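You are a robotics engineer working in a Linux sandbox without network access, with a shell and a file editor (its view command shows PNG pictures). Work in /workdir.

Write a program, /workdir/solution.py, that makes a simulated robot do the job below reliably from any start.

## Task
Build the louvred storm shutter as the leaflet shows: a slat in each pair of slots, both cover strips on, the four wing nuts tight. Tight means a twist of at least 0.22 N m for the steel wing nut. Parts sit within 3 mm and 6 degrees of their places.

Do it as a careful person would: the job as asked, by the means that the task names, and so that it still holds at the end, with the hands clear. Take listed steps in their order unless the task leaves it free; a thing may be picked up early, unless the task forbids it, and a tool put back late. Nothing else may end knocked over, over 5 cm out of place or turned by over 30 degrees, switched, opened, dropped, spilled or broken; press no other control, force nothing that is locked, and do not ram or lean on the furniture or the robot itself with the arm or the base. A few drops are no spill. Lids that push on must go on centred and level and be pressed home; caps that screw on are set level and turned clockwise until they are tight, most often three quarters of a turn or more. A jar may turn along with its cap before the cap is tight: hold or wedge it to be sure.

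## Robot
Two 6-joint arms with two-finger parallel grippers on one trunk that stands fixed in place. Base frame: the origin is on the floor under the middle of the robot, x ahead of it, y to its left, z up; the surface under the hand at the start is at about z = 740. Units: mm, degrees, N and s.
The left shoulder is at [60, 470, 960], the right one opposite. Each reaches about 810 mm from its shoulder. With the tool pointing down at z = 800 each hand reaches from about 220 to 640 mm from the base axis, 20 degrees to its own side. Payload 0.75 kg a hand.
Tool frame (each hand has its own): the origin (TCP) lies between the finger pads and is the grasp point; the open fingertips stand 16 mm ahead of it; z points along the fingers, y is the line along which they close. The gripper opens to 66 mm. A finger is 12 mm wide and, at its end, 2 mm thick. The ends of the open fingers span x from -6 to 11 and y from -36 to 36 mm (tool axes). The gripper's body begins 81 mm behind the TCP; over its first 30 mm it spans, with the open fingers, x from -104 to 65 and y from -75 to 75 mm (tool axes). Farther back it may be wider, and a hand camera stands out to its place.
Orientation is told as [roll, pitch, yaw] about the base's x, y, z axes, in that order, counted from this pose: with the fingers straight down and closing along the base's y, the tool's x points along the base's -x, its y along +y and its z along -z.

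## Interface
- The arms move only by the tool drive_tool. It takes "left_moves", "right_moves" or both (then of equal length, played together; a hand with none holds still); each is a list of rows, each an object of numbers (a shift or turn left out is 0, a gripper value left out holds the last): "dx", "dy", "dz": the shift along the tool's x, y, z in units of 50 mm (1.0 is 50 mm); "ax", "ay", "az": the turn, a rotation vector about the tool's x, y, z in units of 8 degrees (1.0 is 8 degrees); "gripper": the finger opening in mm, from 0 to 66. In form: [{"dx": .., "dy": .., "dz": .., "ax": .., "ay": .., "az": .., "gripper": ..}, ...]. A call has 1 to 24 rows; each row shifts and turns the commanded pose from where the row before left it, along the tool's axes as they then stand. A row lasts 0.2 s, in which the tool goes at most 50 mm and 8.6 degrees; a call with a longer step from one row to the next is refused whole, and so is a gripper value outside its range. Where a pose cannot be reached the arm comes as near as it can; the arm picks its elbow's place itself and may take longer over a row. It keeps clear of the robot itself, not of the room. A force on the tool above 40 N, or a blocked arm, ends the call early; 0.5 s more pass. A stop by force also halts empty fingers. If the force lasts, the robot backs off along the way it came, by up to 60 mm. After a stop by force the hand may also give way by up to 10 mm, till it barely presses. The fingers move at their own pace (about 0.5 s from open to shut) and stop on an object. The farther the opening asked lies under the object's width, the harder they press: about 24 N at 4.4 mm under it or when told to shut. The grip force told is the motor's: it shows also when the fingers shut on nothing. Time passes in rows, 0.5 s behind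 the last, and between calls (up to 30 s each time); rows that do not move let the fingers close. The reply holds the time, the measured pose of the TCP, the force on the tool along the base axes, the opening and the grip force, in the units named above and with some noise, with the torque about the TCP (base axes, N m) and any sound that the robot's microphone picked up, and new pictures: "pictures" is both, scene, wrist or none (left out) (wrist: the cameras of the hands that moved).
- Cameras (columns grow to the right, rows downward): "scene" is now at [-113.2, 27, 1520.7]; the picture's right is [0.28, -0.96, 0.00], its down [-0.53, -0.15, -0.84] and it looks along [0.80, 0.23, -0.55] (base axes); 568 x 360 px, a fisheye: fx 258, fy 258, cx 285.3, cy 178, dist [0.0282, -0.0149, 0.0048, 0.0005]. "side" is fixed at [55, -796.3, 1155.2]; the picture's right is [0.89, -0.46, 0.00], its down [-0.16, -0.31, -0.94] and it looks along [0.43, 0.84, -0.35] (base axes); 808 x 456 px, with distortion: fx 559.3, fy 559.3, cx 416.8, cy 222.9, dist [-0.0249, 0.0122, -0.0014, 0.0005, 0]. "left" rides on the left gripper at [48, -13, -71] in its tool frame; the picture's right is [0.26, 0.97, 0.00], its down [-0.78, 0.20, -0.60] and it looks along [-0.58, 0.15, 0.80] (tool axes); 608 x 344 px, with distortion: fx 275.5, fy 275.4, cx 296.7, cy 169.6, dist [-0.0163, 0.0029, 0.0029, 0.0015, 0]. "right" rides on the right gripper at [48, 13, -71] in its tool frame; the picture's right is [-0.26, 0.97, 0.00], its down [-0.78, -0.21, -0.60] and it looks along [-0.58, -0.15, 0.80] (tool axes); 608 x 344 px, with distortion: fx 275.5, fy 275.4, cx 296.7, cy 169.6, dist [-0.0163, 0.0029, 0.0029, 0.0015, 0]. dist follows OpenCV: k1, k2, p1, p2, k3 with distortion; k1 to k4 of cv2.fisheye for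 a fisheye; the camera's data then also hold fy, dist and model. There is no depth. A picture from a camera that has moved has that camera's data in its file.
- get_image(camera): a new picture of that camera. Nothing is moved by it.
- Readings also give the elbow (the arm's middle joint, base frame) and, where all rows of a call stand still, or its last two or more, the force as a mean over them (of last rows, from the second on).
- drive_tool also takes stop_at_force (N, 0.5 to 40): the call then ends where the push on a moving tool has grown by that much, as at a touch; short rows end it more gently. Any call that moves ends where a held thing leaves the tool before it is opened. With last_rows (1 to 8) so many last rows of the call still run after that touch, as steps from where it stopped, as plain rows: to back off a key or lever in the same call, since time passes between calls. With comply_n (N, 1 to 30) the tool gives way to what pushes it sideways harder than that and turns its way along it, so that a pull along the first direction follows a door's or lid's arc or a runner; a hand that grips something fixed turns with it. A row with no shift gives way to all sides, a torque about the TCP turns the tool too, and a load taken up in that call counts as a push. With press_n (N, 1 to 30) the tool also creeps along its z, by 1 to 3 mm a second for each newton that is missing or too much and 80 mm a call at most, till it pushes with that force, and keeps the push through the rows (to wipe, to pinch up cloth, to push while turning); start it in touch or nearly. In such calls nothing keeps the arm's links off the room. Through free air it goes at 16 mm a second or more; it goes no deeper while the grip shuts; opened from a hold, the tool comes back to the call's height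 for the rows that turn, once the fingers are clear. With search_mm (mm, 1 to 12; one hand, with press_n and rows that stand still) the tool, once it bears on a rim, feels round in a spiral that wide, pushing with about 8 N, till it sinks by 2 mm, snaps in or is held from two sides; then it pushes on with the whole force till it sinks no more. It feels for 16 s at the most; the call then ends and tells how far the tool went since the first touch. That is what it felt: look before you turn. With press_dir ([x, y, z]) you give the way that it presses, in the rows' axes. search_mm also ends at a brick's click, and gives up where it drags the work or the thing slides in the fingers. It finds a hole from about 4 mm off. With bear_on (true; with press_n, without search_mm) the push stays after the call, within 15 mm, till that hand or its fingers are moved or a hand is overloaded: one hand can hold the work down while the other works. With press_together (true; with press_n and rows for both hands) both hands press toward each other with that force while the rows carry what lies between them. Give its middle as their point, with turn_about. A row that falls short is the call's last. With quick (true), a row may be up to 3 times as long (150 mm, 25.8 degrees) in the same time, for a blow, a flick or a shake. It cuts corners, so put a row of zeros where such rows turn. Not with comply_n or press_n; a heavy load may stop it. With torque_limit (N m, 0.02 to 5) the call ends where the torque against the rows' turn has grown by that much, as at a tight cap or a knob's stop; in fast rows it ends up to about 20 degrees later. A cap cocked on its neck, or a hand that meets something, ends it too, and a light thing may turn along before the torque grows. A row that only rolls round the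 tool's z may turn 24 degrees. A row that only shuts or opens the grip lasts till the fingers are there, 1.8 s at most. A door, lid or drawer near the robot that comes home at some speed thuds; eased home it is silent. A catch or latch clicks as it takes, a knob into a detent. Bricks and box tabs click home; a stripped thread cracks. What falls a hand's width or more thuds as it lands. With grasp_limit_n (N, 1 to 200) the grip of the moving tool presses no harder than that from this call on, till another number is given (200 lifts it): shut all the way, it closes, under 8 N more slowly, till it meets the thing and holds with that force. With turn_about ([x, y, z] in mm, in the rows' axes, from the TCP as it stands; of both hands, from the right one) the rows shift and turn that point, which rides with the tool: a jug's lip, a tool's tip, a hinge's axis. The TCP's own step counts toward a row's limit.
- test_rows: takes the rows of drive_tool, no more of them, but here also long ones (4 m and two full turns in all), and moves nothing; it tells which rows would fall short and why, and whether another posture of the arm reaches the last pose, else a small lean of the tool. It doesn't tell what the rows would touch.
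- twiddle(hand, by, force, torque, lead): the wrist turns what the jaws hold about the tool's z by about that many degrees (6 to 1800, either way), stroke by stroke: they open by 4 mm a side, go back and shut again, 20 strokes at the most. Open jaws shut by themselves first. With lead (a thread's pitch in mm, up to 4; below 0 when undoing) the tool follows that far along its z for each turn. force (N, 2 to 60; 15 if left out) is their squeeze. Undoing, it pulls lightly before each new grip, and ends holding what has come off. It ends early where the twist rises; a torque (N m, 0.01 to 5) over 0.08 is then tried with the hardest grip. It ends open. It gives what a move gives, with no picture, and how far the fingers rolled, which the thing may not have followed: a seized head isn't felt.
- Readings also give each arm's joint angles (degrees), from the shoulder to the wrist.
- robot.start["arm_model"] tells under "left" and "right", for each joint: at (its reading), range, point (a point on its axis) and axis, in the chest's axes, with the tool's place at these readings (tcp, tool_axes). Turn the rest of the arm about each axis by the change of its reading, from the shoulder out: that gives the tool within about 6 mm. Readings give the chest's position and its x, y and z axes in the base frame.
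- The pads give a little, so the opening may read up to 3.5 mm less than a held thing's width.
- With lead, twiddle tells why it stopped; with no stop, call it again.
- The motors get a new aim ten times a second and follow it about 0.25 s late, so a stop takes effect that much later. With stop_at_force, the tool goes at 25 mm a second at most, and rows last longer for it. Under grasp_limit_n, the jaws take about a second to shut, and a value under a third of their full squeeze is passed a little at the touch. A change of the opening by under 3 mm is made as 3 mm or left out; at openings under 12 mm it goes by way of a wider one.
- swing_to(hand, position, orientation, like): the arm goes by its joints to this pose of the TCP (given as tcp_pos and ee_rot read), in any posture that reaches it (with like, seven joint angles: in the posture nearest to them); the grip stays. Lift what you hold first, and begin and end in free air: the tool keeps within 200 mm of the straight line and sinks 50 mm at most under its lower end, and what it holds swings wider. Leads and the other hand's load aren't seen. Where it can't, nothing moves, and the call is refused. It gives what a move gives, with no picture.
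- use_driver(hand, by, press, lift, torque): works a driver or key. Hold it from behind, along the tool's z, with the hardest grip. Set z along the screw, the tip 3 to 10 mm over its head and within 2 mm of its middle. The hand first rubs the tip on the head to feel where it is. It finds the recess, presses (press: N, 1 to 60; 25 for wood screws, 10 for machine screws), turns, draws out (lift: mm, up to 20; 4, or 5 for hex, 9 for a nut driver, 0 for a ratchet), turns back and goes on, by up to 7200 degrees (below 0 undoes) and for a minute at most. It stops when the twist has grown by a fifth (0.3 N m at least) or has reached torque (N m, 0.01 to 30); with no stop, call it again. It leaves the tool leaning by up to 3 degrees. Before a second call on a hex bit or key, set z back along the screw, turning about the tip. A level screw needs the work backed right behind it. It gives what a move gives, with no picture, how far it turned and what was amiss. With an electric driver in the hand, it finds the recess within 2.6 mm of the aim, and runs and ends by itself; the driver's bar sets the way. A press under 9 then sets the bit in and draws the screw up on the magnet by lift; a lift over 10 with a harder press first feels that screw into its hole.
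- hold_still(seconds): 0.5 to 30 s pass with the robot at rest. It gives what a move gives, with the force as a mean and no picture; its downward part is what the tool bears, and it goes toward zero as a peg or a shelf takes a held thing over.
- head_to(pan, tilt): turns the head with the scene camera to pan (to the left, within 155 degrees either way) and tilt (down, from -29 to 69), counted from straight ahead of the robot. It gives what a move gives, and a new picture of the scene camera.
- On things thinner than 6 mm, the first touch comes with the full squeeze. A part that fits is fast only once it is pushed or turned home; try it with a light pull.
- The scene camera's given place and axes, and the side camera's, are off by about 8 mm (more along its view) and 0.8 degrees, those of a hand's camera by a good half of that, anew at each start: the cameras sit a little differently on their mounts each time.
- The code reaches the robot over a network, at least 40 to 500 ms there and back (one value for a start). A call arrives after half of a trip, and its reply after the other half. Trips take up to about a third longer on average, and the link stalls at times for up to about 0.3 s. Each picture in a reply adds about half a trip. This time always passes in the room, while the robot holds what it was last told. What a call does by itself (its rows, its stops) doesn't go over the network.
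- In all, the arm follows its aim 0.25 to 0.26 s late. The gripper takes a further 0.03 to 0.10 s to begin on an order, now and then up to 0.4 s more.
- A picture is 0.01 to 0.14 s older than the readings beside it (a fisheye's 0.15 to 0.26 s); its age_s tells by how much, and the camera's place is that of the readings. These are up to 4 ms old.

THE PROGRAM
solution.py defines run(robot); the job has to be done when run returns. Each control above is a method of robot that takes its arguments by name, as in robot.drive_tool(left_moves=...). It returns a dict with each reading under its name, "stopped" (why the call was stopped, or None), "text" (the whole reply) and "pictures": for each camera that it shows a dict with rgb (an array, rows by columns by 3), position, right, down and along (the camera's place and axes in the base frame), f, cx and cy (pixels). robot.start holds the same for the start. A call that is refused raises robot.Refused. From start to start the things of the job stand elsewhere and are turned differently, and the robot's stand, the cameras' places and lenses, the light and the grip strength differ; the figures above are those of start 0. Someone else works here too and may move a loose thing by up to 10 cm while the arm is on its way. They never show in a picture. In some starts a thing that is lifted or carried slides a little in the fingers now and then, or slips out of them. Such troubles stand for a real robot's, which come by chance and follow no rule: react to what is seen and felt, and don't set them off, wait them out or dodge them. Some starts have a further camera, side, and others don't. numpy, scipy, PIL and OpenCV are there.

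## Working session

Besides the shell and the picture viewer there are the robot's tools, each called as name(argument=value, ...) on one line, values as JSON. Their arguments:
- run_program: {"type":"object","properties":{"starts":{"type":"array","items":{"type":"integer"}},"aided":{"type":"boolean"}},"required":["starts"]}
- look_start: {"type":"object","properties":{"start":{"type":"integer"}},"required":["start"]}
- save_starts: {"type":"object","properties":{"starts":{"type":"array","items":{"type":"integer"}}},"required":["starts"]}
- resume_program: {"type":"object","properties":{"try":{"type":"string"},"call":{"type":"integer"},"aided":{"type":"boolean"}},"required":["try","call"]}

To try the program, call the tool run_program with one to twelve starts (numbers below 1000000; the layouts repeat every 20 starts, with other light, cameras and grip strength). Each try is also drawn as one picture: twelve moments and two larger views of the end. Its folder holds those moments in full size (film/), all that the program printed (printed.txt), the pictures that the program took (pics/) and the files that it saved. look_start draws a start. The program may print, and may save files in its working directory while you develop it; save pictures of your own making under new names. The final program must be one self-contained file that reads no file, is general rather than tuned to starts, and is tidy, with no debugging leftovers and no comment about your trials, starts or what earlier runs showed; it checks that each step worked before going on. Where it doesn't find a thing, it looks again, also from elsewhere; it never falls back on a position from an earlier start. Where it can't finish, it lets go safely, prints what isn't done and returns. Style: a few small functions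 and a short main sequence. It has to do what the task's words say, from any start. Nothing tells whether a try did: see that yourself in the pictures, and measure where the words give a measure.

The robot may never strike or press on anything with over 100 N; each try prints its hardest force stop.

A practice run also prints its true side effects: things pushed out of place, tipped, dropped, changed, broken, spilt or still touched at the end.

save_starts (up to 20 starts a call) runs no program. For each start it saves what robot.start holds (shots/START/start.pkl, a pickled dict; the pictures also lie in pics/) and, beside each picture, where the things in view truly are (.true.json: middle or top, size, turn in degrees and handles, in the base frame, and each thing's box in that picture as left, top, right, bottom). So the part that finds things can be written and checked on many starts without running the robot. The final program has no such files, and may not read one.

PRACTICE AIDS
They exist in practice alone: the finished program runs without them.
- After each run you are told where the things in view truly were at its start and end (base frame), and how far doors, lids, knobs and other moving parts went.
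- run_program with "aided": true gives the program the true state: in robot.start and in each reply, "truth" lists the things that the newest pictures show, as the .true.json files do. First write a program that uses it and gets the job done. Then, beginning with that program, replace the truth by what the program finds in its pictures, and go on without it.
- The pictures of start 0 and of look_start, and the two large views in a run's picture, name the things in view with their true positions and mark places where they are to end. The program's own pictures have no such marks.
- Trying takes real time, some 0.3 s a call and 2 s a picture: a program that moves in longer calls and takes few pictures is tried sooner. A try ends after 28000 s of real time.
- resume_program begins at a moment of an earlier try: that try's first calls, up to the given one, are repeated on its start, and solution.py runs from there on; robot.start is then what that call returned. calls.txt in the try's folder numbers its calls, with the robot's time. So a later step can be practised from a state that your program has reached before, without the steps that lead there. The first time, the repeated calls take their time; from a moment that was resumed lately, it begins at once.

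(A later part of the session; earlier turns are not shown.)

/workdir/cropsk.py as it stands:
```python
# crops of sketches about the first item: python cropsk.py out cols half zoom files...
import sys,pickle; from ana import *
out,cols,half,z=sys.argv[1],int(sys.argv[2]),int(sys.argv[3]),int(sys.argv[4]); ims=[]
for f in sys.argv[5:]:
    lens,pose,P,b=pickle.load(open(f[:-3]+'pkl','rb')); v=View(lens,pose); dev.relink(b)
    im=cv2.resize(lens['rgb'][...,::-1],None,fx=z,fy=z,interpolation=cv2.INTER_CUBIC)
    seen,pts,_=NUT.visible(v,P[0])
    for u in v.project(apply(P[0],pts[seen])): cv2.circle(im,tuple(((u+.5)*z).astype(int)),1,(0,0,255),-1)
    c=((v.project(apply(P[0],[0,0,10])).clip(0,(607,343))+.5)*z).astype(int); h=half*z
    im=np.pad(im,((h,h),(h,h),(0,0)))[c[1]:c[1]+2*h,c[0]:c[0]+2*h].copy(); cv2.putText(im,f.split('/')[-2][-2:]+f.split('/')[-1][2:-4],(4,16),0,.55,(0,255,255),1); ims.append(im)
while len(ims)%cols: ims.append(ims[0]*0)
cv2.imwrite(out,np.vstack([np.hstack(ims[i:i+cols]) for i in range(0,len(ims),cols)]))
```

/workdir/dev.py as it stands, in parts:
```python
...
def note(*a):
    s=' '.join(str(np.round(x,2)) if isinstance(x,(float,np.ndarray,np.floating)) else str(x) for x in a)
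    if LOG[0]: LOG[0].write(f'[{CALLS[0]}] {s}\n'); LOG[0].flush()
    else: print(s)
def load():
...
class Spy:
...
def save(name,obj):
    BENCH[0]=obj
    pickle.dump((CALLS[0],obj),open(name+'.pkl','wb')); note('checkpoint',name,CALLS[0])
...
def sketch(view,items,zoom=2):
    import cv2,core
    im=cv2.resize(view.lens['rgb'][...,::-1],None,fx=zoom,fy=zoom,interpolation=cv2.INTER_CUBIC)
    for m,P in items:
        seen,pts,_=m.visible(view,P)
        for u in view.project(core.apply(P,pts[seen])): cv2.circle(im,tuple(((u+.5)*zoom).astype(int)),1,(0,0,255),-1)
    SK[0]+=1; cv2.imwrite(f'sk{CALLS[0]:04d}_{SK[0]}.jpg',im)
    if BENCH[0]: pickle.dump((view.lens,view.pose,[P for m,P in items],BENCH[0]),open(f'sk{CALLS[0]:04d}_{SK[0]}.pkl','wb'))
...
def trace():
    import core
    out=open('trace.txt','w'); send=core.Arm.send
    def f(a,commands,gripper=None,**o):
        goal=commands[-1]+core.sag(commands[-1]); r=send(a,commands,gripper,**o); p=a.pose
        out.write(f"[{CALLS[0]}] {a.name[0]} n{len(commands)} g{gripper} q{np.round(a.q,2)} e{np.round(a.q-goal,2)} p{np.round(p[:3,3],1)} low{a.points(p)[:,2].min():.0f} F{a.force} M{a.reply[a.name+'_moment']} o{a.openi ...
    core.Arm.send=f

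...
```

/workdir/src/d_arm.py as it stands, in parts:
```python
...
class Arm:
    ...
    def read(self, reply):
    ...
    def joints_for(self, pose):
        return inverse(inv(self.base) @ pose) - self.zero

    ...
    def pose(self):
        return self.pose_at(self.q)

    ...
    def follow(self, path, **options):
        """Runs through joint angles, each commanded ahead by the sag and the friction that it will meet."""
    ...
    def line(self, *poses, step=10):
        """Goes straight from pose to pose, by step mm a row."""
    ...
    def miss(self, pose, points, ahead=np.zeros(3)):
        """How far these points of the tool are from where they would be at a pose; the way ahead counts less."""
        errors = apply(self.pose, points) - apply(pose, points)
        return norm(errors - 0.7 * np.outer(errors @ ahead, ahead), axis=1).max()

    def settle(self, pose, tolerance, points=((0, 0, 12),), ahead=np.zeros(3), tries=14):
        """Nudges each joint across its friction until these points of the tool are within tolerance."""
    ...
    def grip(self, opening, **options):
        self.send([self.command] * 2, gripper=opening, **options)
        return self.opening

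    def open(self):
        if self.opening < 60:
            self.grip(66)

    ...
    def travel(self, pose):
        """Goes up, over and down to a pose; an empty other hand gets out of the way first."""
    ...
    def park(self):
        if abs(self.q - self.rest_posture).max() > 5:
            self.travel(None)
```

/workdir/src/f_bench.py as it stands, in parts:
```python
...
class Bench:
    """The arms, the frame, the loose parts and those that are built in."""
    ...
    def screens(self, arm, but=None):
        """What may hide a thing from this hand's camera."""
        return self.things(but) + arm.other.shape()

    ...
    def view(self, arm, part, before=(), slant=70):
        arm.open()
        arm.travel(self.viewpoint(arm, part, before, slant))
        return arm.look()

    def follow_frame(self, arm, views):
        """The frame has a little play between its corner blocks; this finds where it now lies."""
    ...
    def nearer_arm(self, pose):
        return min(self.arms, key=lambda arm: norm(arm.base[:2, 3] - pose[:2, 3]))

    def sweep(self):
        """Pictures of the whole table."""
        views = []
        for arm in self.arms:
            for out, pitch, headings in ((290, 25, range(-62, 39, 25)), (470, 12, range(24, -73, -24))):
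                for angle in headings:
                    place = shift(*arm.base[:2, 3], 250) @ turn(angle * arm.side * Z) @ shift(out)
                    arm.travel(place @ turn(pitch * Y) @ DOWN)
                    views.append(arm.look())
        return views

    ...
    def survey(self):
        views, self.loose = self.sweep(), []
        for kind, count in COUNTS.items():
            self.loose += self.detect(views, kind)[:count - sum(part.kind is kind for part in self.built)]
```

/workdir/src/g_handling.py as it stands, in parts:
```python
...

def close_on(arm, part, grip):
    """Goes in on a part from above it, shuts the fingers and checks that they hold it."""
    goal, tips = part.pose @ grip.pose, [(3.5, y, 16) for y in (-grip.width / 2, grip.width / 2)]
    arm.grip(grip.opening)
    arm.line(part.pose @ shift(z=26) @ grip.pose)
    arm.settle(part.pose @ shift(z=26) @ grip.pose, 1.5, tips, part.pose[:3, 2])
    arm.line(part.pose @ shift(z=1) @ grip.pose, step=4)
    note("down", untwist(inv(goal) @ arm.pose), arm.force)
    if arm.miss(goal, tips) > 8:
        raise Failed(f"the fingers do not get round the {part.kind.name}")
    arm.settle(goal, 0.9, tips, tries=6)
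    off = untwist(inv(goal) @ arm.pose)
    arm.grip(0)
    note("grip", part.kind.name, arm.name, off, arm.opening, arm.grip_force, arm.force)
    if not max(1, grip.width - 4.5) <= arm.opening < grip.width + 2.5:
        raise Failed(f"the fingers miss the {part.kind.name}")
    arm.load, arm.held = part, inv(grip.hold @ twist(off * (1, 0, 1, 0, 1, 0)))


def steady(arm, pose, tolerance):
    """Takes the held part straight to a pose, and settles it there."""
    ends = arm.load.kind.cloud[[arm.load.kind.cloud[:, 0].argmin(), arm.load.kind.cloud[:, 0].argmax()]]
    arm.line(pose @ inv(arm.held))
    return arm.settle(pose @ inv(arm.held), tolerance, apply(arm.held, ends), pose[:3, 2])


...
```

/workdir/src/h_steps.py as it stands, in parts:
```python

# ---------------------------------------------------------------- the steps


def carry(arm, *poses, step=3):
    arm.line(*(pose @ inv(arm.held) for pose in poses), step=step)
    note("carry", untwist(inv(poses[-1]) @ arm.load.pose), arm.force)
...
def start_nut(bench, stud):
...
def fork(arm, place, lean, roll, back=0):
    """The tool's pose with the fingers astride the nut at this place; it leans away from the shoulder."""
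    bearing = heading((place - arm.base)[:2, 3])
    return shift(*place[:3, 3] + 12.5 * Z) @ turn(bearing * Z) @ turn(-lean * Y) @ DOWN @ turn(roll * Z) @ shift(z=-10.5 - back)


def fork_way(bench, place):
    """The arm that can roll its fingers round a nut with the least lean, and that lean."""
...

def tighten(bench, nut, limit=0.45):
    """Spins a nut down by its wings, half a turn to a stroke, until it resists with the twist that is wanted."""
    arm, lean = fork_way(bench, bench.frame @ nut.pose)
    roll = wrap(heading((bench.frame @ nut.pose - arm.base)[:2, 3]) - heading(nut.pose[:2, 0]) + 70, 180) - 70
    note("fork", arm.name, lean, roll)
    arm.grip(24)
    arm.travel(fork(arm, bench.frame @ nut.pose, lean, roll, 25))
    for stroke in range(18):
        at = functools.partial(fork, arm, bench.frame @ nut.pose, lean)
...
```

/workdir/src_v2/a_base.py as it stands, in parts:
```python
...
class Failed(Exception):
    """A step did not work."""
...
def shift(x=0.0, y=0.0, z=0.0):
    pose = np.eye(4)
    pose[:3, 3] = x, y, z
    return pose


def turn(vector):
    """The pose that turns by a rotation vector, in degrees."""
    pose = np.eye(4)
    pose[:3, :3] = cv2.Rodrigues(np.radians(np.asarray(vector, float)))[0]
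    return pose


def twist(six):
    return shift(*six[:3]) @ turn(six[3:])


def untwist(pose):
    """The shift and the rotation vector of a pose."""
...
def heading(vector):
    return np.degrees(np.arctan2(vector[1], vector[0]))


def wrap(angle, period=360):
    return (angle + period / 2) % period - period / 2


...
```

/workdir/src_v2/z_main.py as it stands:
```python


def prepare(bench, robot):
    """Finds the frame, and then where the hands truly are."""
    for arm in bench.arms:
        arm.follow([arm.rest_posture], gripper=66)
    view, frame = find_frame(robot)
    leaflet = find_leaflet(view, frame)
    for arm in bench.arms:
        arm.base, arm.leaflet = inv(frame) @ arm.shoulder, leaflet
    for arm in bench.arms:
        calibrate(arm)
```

```bash
cd /workdir && export OMP_NUM_THREADS=1 OPENBLAS_NUM_THREADS=1 && cut -c1-200 runs/023_start18/log.txt | grep -v "^ \|^Trace"; python cropsk.py v/a.png 4 40 4 runs/023_start18/sk*.jpg
```

```text
[281] resumed /workdir/runs/022_start18/strip1.pkl
[285] last look wing nut [-0.19  0.3  -0.    0.    0.    0.01] 62 1.0 1.0 grip [15.  0. 10.  0.  0.  0.] 0.58
[288] down [-0.75  1.04 -2.66 -0.41 -0.05 -0.07] [-0.1 -0.3 -0.2]
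[293] grip wing nut right [ 0.03  0.42 -0.55 -0.11 -0.1  -0.19] 2.5 32.7 [-0.3 -0.4  1.6]
[304] hold wing nut right [ 0.5  -0.21 -0.   -0.5  -1.32 -0.19] 82 0.86 0.86
[304] frame [-0.32 -0.28  0.2  -0.02 -0.   -0.05] 210 0.57
[309] mouth None True [ 0.1  -0.11  0.49 -0.15 -0.03  0.01]
[310] carry [-0.25 -0.12  2.81 -0.16  0.15  0.08] [-1.8  0.2  4.9]
[311] carry [ 0.13  0.12  2.56 -0.2   0.01  0.  ] [-3.4 -2.   2.8]
[312] carry [ 0.16  0.79 -5.9   0.1  -0.1  -0.02] [ 1.7  1.6 -7.2]
[312] pull 0.54 62.79
[313] carry [-0.19  0.36  0.21  0.2  -0.01 -0.01] [2.7 1.1 0.1]
[315] checkpoint nut0 315
[315] fork right 0 -116.4
[325] stroke 0 [ 0.54  0.94 -0.29 -0.14  0.03 -0.03] True 78.27 0.05 [-0.8 -0.2 -0.2] 24.0 [ 0.42 -2.1   0.09]
[333] stroke 1 [ 0.48  1.03 -0.35 -0.02  0.21  0.05] True 77.4 0.06 [-0.3 -0.8 -0.1] 24.0 [-0.29 -2.27 -0.68]
[338] stroke 2 [ 0.08  0.46  0.75 -0.08  0.03  0.35] True 77.68 0.04 [ 0.1 -1.6 -0.1] 24.0 [ 0.02 -2.04 -0.04]
[344] stroke 3 [-0.26  0.08  1.03 -0.08  0.02  0.24] True 77.74 0.09 [ 0.1 -0.7 -0.2] 24.0 [ 0.46 -1.78  0.28]
[349] stroke 4 [-0.46  0.13 -0.32 -0.09  0.12  0.13] True 77.83 0.06 [ 0.5 -0.5 -0.3] 24.0 [ 0.9  -1.6   0.12]
[359] stroke 5 [ 1.13 -0.24 -0.79 -0.11  0.31  0.03] True 77.71 0.06 [-0.7 -1.9  0. ] 24.0 [-0.41 -2.43 -0.81]
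[366] stroke 6 [ 0.02 -0.16 -0.45 -0.19 -0.1  -0.04] True 77.64 0.09 [ 0.8 -0.5 -1.3] 24.0 [ 0.22 -2.    0.23]
[375] stroke 7 [ 0.11  0.25 -0.97 -0.09  0.01  0.14] True 77.7 0.06 [-0.1  0.1  0.9] 24.0 [-0.63 -2.45 -1.56]
[383] stroke 8 [ 0.3   0.39  1.   -0.18 -0.1   0.03] True 77.66 0.08 [ 0.2 -2.2 -0.6] 24.0 [ 0.11 -1.98  0.82]
[391] stroke 9 [-0.44 -0.58  0.58 -0.16 -0.09  0.11] True 77.94 0.06 [0.1 0.4 0.2] 24.0 [-0.73 -2.48  0.15]
[397] stroke 10 [ 0.91 -0.53  0.49  0.01  0.41  0.05] True 77.58 0.09 [-0.4 -1.6  0.6] 24.0 [ 0.32 -1.9   0.43]
[403] stroke 11 [-0.23 -0.61  0.33  0.11  0.7  -0.11] True 77.57 0.12 [ 2.  -0.9  0.2] 24.0 [ 0.36 -1.74  1.71]
[408] STOP drive_tool stopped in row 10 (right hand): the torque grew by the amount asked; the commanded pose is now the measured one
[408] stroke 12 [-0.31 -1.13  0.89  0.02  0.2  -0.15] False -83.82 -0.01 [0.2 0.6 0.8] 23.8 [-0.35  1.8   0.76]
[411]   twist -84.99 -82.69 0.09 [-1.9 -0.9  0.1] 24.0 0.8 [0.59 2.52 0.78]
[412]   twist -82.99 -80.68 0.24 [ 0.3  1.8 -0.2] 24.2 1.8 [0.36 2.36 0.8 ]
[413]   twist -80.99 -79.05 0.24 [ 2.4  1.8 -0.1] 24.5 3.0 [0.21 2.4  0.79]
[414]   twist -78.99 -77.25 0.28 [0.9 1.9 1. ] 24.5 3.6 [0.26 2.33 0.67]
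[415]   twist -76.99 -75.45 0.33 [0.1 0.3 0.2] 24.8 3.8 [0.26 2.32 0.67]
[416]   twist -74.99 -73.38 0.37 [-0.5  1.7  0.2] 25.0 4.5 [0.32 2.24 0.48]
[417]   twist -72.99 -71.29 0.44 [0.2 1.3 0. ] 25.0 4.5 [0.19 2.27 0.48]
[418]   twist -70.99 -69.31 0.46 [ 1.8  3.1 -0.1] 25.0 4.6 [0.14 2.35 0.9 ]
[419] STOP drive_tool stopped in row 4 (right hand): the held thing left the tool; the commanded pose is now the measured one
[419] SHORT right ing left the tool; the commanded pose is now the measured one
[419] FAILED tight0 the right arm is stopped: stopped in row 4 (right hand): the held thing left the tool; the commanded pose is now the measured one
[419] Traceback (most recent call last):
core.Failed: the right arm is stopped: stopped in row 4 (right hand): the held thing left the tool; the commanded pose is now the measured one
```

View /workdir/v/a.png

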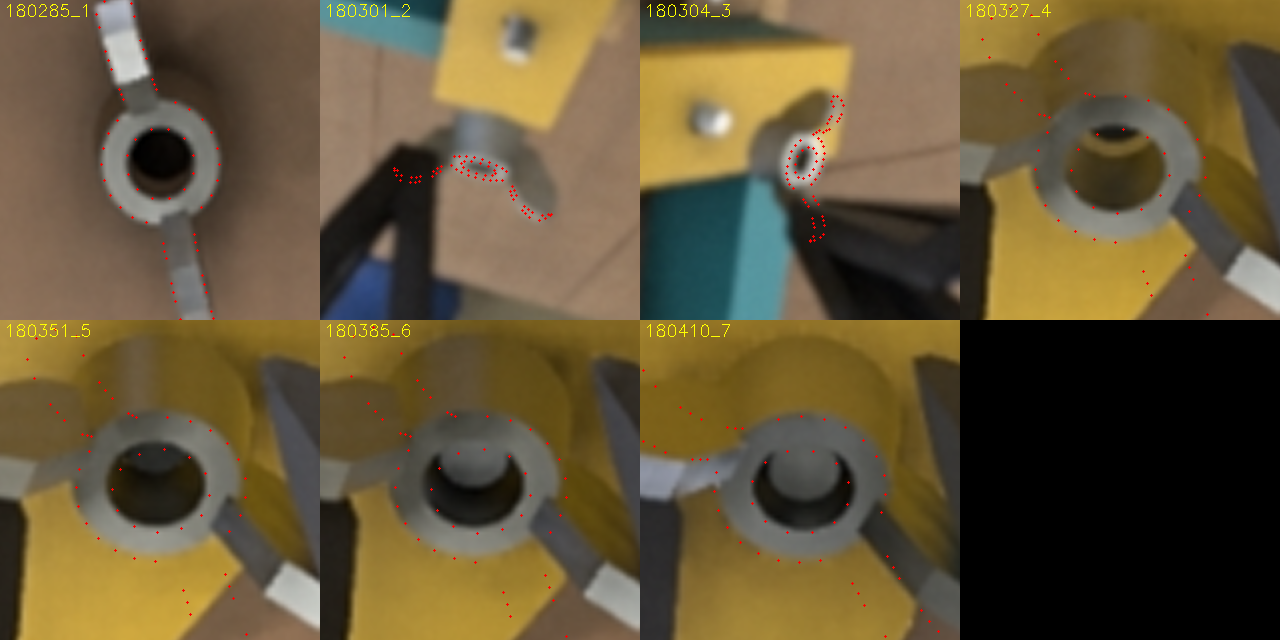

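```bash
cd /workdir && du -sh runs/020_start2 runs; df -h . | tail -1; python - <<'EOF'
def sub(f,a,b):
    s=open(f).read(); assert s.count(a)==1,(f,a,s.count(a)); open(f,'w').write(s.replace(a,b))
f='src/h_steps.py'
s=open(f).read()
i=s.index('def tighten')
s=s[:i]+'''def find_on_stud(bench, nut):
    """Looks how high a nut sits on its stud, and how its wings stand."""
    arm, views = bench.nearer_arm(nut.pose), []
    for _ in range(3):
        views = [bench.view(arm, nut, views, 50)]
        bench.follow_frame(arm, views)
        fits = [NUT.fit(views, bench.frame @ nut.pose @ turn(yaw * Z), (0.7, 0.7, 3, 0.5, 0.5, 10), (8, 5, 3, 2.5), bench.screens(arm, nut))
                for yaw in range(0, 180, 15)]
        fit = max(fits, key=lambda fit: fit.hits)
        seen = inv(bench.frame) @ fit.pose
        note("on stud", untwist(inv(nut.pose) @ seen), seen[2, 3], fit.hits, fit.share, fit.overall)
        sketch(views[0], [(NUT, fit.pose)])
        if fit.share > 0.6 and norm((seen - nut.pose)[:2, 3]) < 2.5:
            nut.pose = shift(*nut.pose[:2, 3], np.clip(seen[2, 3], STRIP_TOP, STUD_TOP)) @ turn(heading(seen[:2, 0]) * Z)
            return
    bench.built.remove(nut)
    raise Failed("the wing nut is not on its stud")


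def stroke(arm, at, roll):
    """Sets the fingers astride the nut, rolls them on, and lifts them off; returns their roll then and the twist that they met."""
    arm.settle(at(roll, 25), 2)
    arm.line(at(roll), step=5)
    arm.settle(at(roll), 1.5, tries=4)
    e = untwist(inv(at(roll)) @ arm.pose)
    free = arm.follow([arm.joints_for(at(r)) for r in np.arange(roll + 8, 80, 8)], torque_limit=0.12)
    roll, torque = untwist(inv(at(0)) @ arm.pose)[5], 0
    note("stroke", e, free, roll, arm.torque, arm.force, arm.opening, untwist(inv(at(0)) @ arm.pose)[:3])
    while not free and roll < 110 and torque < TWIST:
        roll += 2
        arm.follow([arm.joints_for(at(roll))])
        torque = 0.5 * (torque + arm.torque)
        note("  twist", roll, arm.q[5], arm.torque, arm.force, arm.opening, arm.grip_force, untwist(inv(at(0)) @ arm.pose)[:3])
    if not free:
        arm.grip(31)
    roll = max(roll - 52, -165)
    arm.line(at(roll), at(roll, 25))
    if not free:
        arm.grip(24)
    return roll, torque


def tighten(bench, nut):
    """Spins a nut down by its wings, half a turn to a stroke, until it resists with the twist that is wanted."""
    arm, lean = fork_way(bench, bench.frame @ nut.pose)
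    roll = heading((bench.frame @ nut.pose - arm.base)[:2, 3]) - heading(nut.pose[:2, 0])
    note("fork", arm.name, lean, roll)
    arm.grip(24)
    arm.travel(fork(arm, bench.frame @ nut.pose, lean, wrap(roll + 70, 180) - 70, 25))
    for _ in range(17):
        at, roll = functools.partial(fork, arm, bench.frame @ nut.pose, lean), wrap(roll + 70, 180) - 70
        arm.follow([arm.joints_for(at(roll, 25))])
        roll, torque = stroke(arm, at, roll)
        nut.pose[2, 3] = max(STRIP_TOP, nut.pose[2, 3] - 0.625)
        if torque >= TWIST:
            return
    raise Failed("the wing nut does not get tight")


def fit_nut(bench, stud):
    nut = next((part for part in bench.built if norm(part.pose[:2, 3] - stud) < 1), None) or start_nut(bench, stud)
    find_on_stud(bench, nut)
    tighten(bench, nut)
    find_on_stud(bench, nut)
    if nut.pose[2, 3] > STRIP_TOP + 2.5:
        raise Failed("the wing nut is not down on the strip")
'''
s=s.replace('''# ---------------------------------------------------------------- the steps

''','''# ---------------------------------------------------------------- the steps

TWIST = 0.42

''')
open(f,'w').write(s)
f='src/g_handling.py'
s=open(f).read()
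i=s.index('def close_on'); j=s.index('def steady')
s=s[:i]+'''def close_on(arm, part, grip):
    """Goes in on a part from above it, shuts the fingers and checks that they hold it."""
    above, goal = part.pose @ shift(z=26) @ grip.pose, part.pose @ grip.pose
    tips = [(3.5, y, 16) for y in (-grip.width / 2, grip.width / 2)]
    arm.grip(grip.opening)
    arm.line(above)
    arm.settle(above, 1.5, tips, part.pose[:3, 2])
    arm.line(part.pose @ shift(z=1) @ grip.pose, step=4)
    note("down", untwist(inv(goal) @ arm.pose), arm.force)
    if arm.miss(goal, tips) < 8:
        arm.settle(goal, 0.9, tips, tries=6)
        off = untwist(inv(goal) @ arm.pose)
        arm.grip(0)
        note("grip", part.kind.name, arm.name, off, arm.opening, arm.grip_force, arm.force)
        if max(1, grip.width - 4.5) <= arm.opening < grip.width + 2.5:
            arm.load, arm.held = part, inv(grip.hold @ twist(off * (1, 0, 1, 0, 1, 0)))
            return
        arm.grip(max(grip.opening, arm.opening + 6))
    arm.line(part.pose @ shift(z=45) @ grip.pose)
    raise Failed(f"the fingers miss the {part.kind.name}")


'''+s[j:]
open(f,'w').write(s)
EOF
cat >> src/z_main.py <<'EOF'


def persist(bench, step, place):
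    """Tries a step until it works; with empty hands, each new try begins with a new look at the table."""
    for tries_left in range(5, -1, -1):
        try:
            if tries_left < 5 and not any(arm.load for arm in bench.arms):
                bench.survey()
            return step(bench, place)
        except Failed as trouble:
            note("FAILED", step.__name__, place, trouble)
            if not tries_left:
                raise
EOF
cat > solution.py <<'EOF'
import sys,pickle,traceback; sys.path.insert(0,'/workdir')
import dev; from dev import note,sketch
c=dev.load(); from core import *
def run(robot):
    name='prepare'
    try:
        robot=dev.Spy(robot,0); dev.trace(); b=Bench(robot)
        prepare(b,robot); b.survey()
        note('found',[sum(p.kind is k for p in b.loose) for k in (SLAT,STRIP,NUT)])
        dev.save('surveyed',b)
        steps=[(f'slat{i}',fit_slat,s) for i,s in enumerate(SLOTS)]+[(f'strip{i}',fit_strip,x) for i,x in enumerate((108,-108))]+[(f'nut{i}',fit_nut,s) for i,s in enumerate(STUDS)]
        for name,f,p in steps:
            persist(b,f,p); dev.save(name,b)
        for a in b.arms: a.park()
        print('done')
    except Exception: note(traceback.format_exc()); print('EXCEPTION',name)
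EOF
export OMP_NUM_THREADS=1 OPENBLAS_NUM_THREADS=1; python -c "import solution"; pip list 2>/dev/null | grep -i "flake\|lint"
```

```text
115M	runs/020_start2
1.3G	runs
/dev/vda        252G  2.9G   79G   4% /
```

```bash
cd /workdir && python - <<'EOF'
f='src/f_bench.py'
s=open(f).read()
a='''                    arm.travel(place @ turn(pitch * Y) @ DOWN)
'''
assert a in s
open(f,'w').write(s.replace(a,a+'                    arm.open()\n'))
EOF
export OMP_NUM_THREADS=1 OPENBLAS_NUM_THREADS=1; python -c "import solution"
```

```text
(no output)
```

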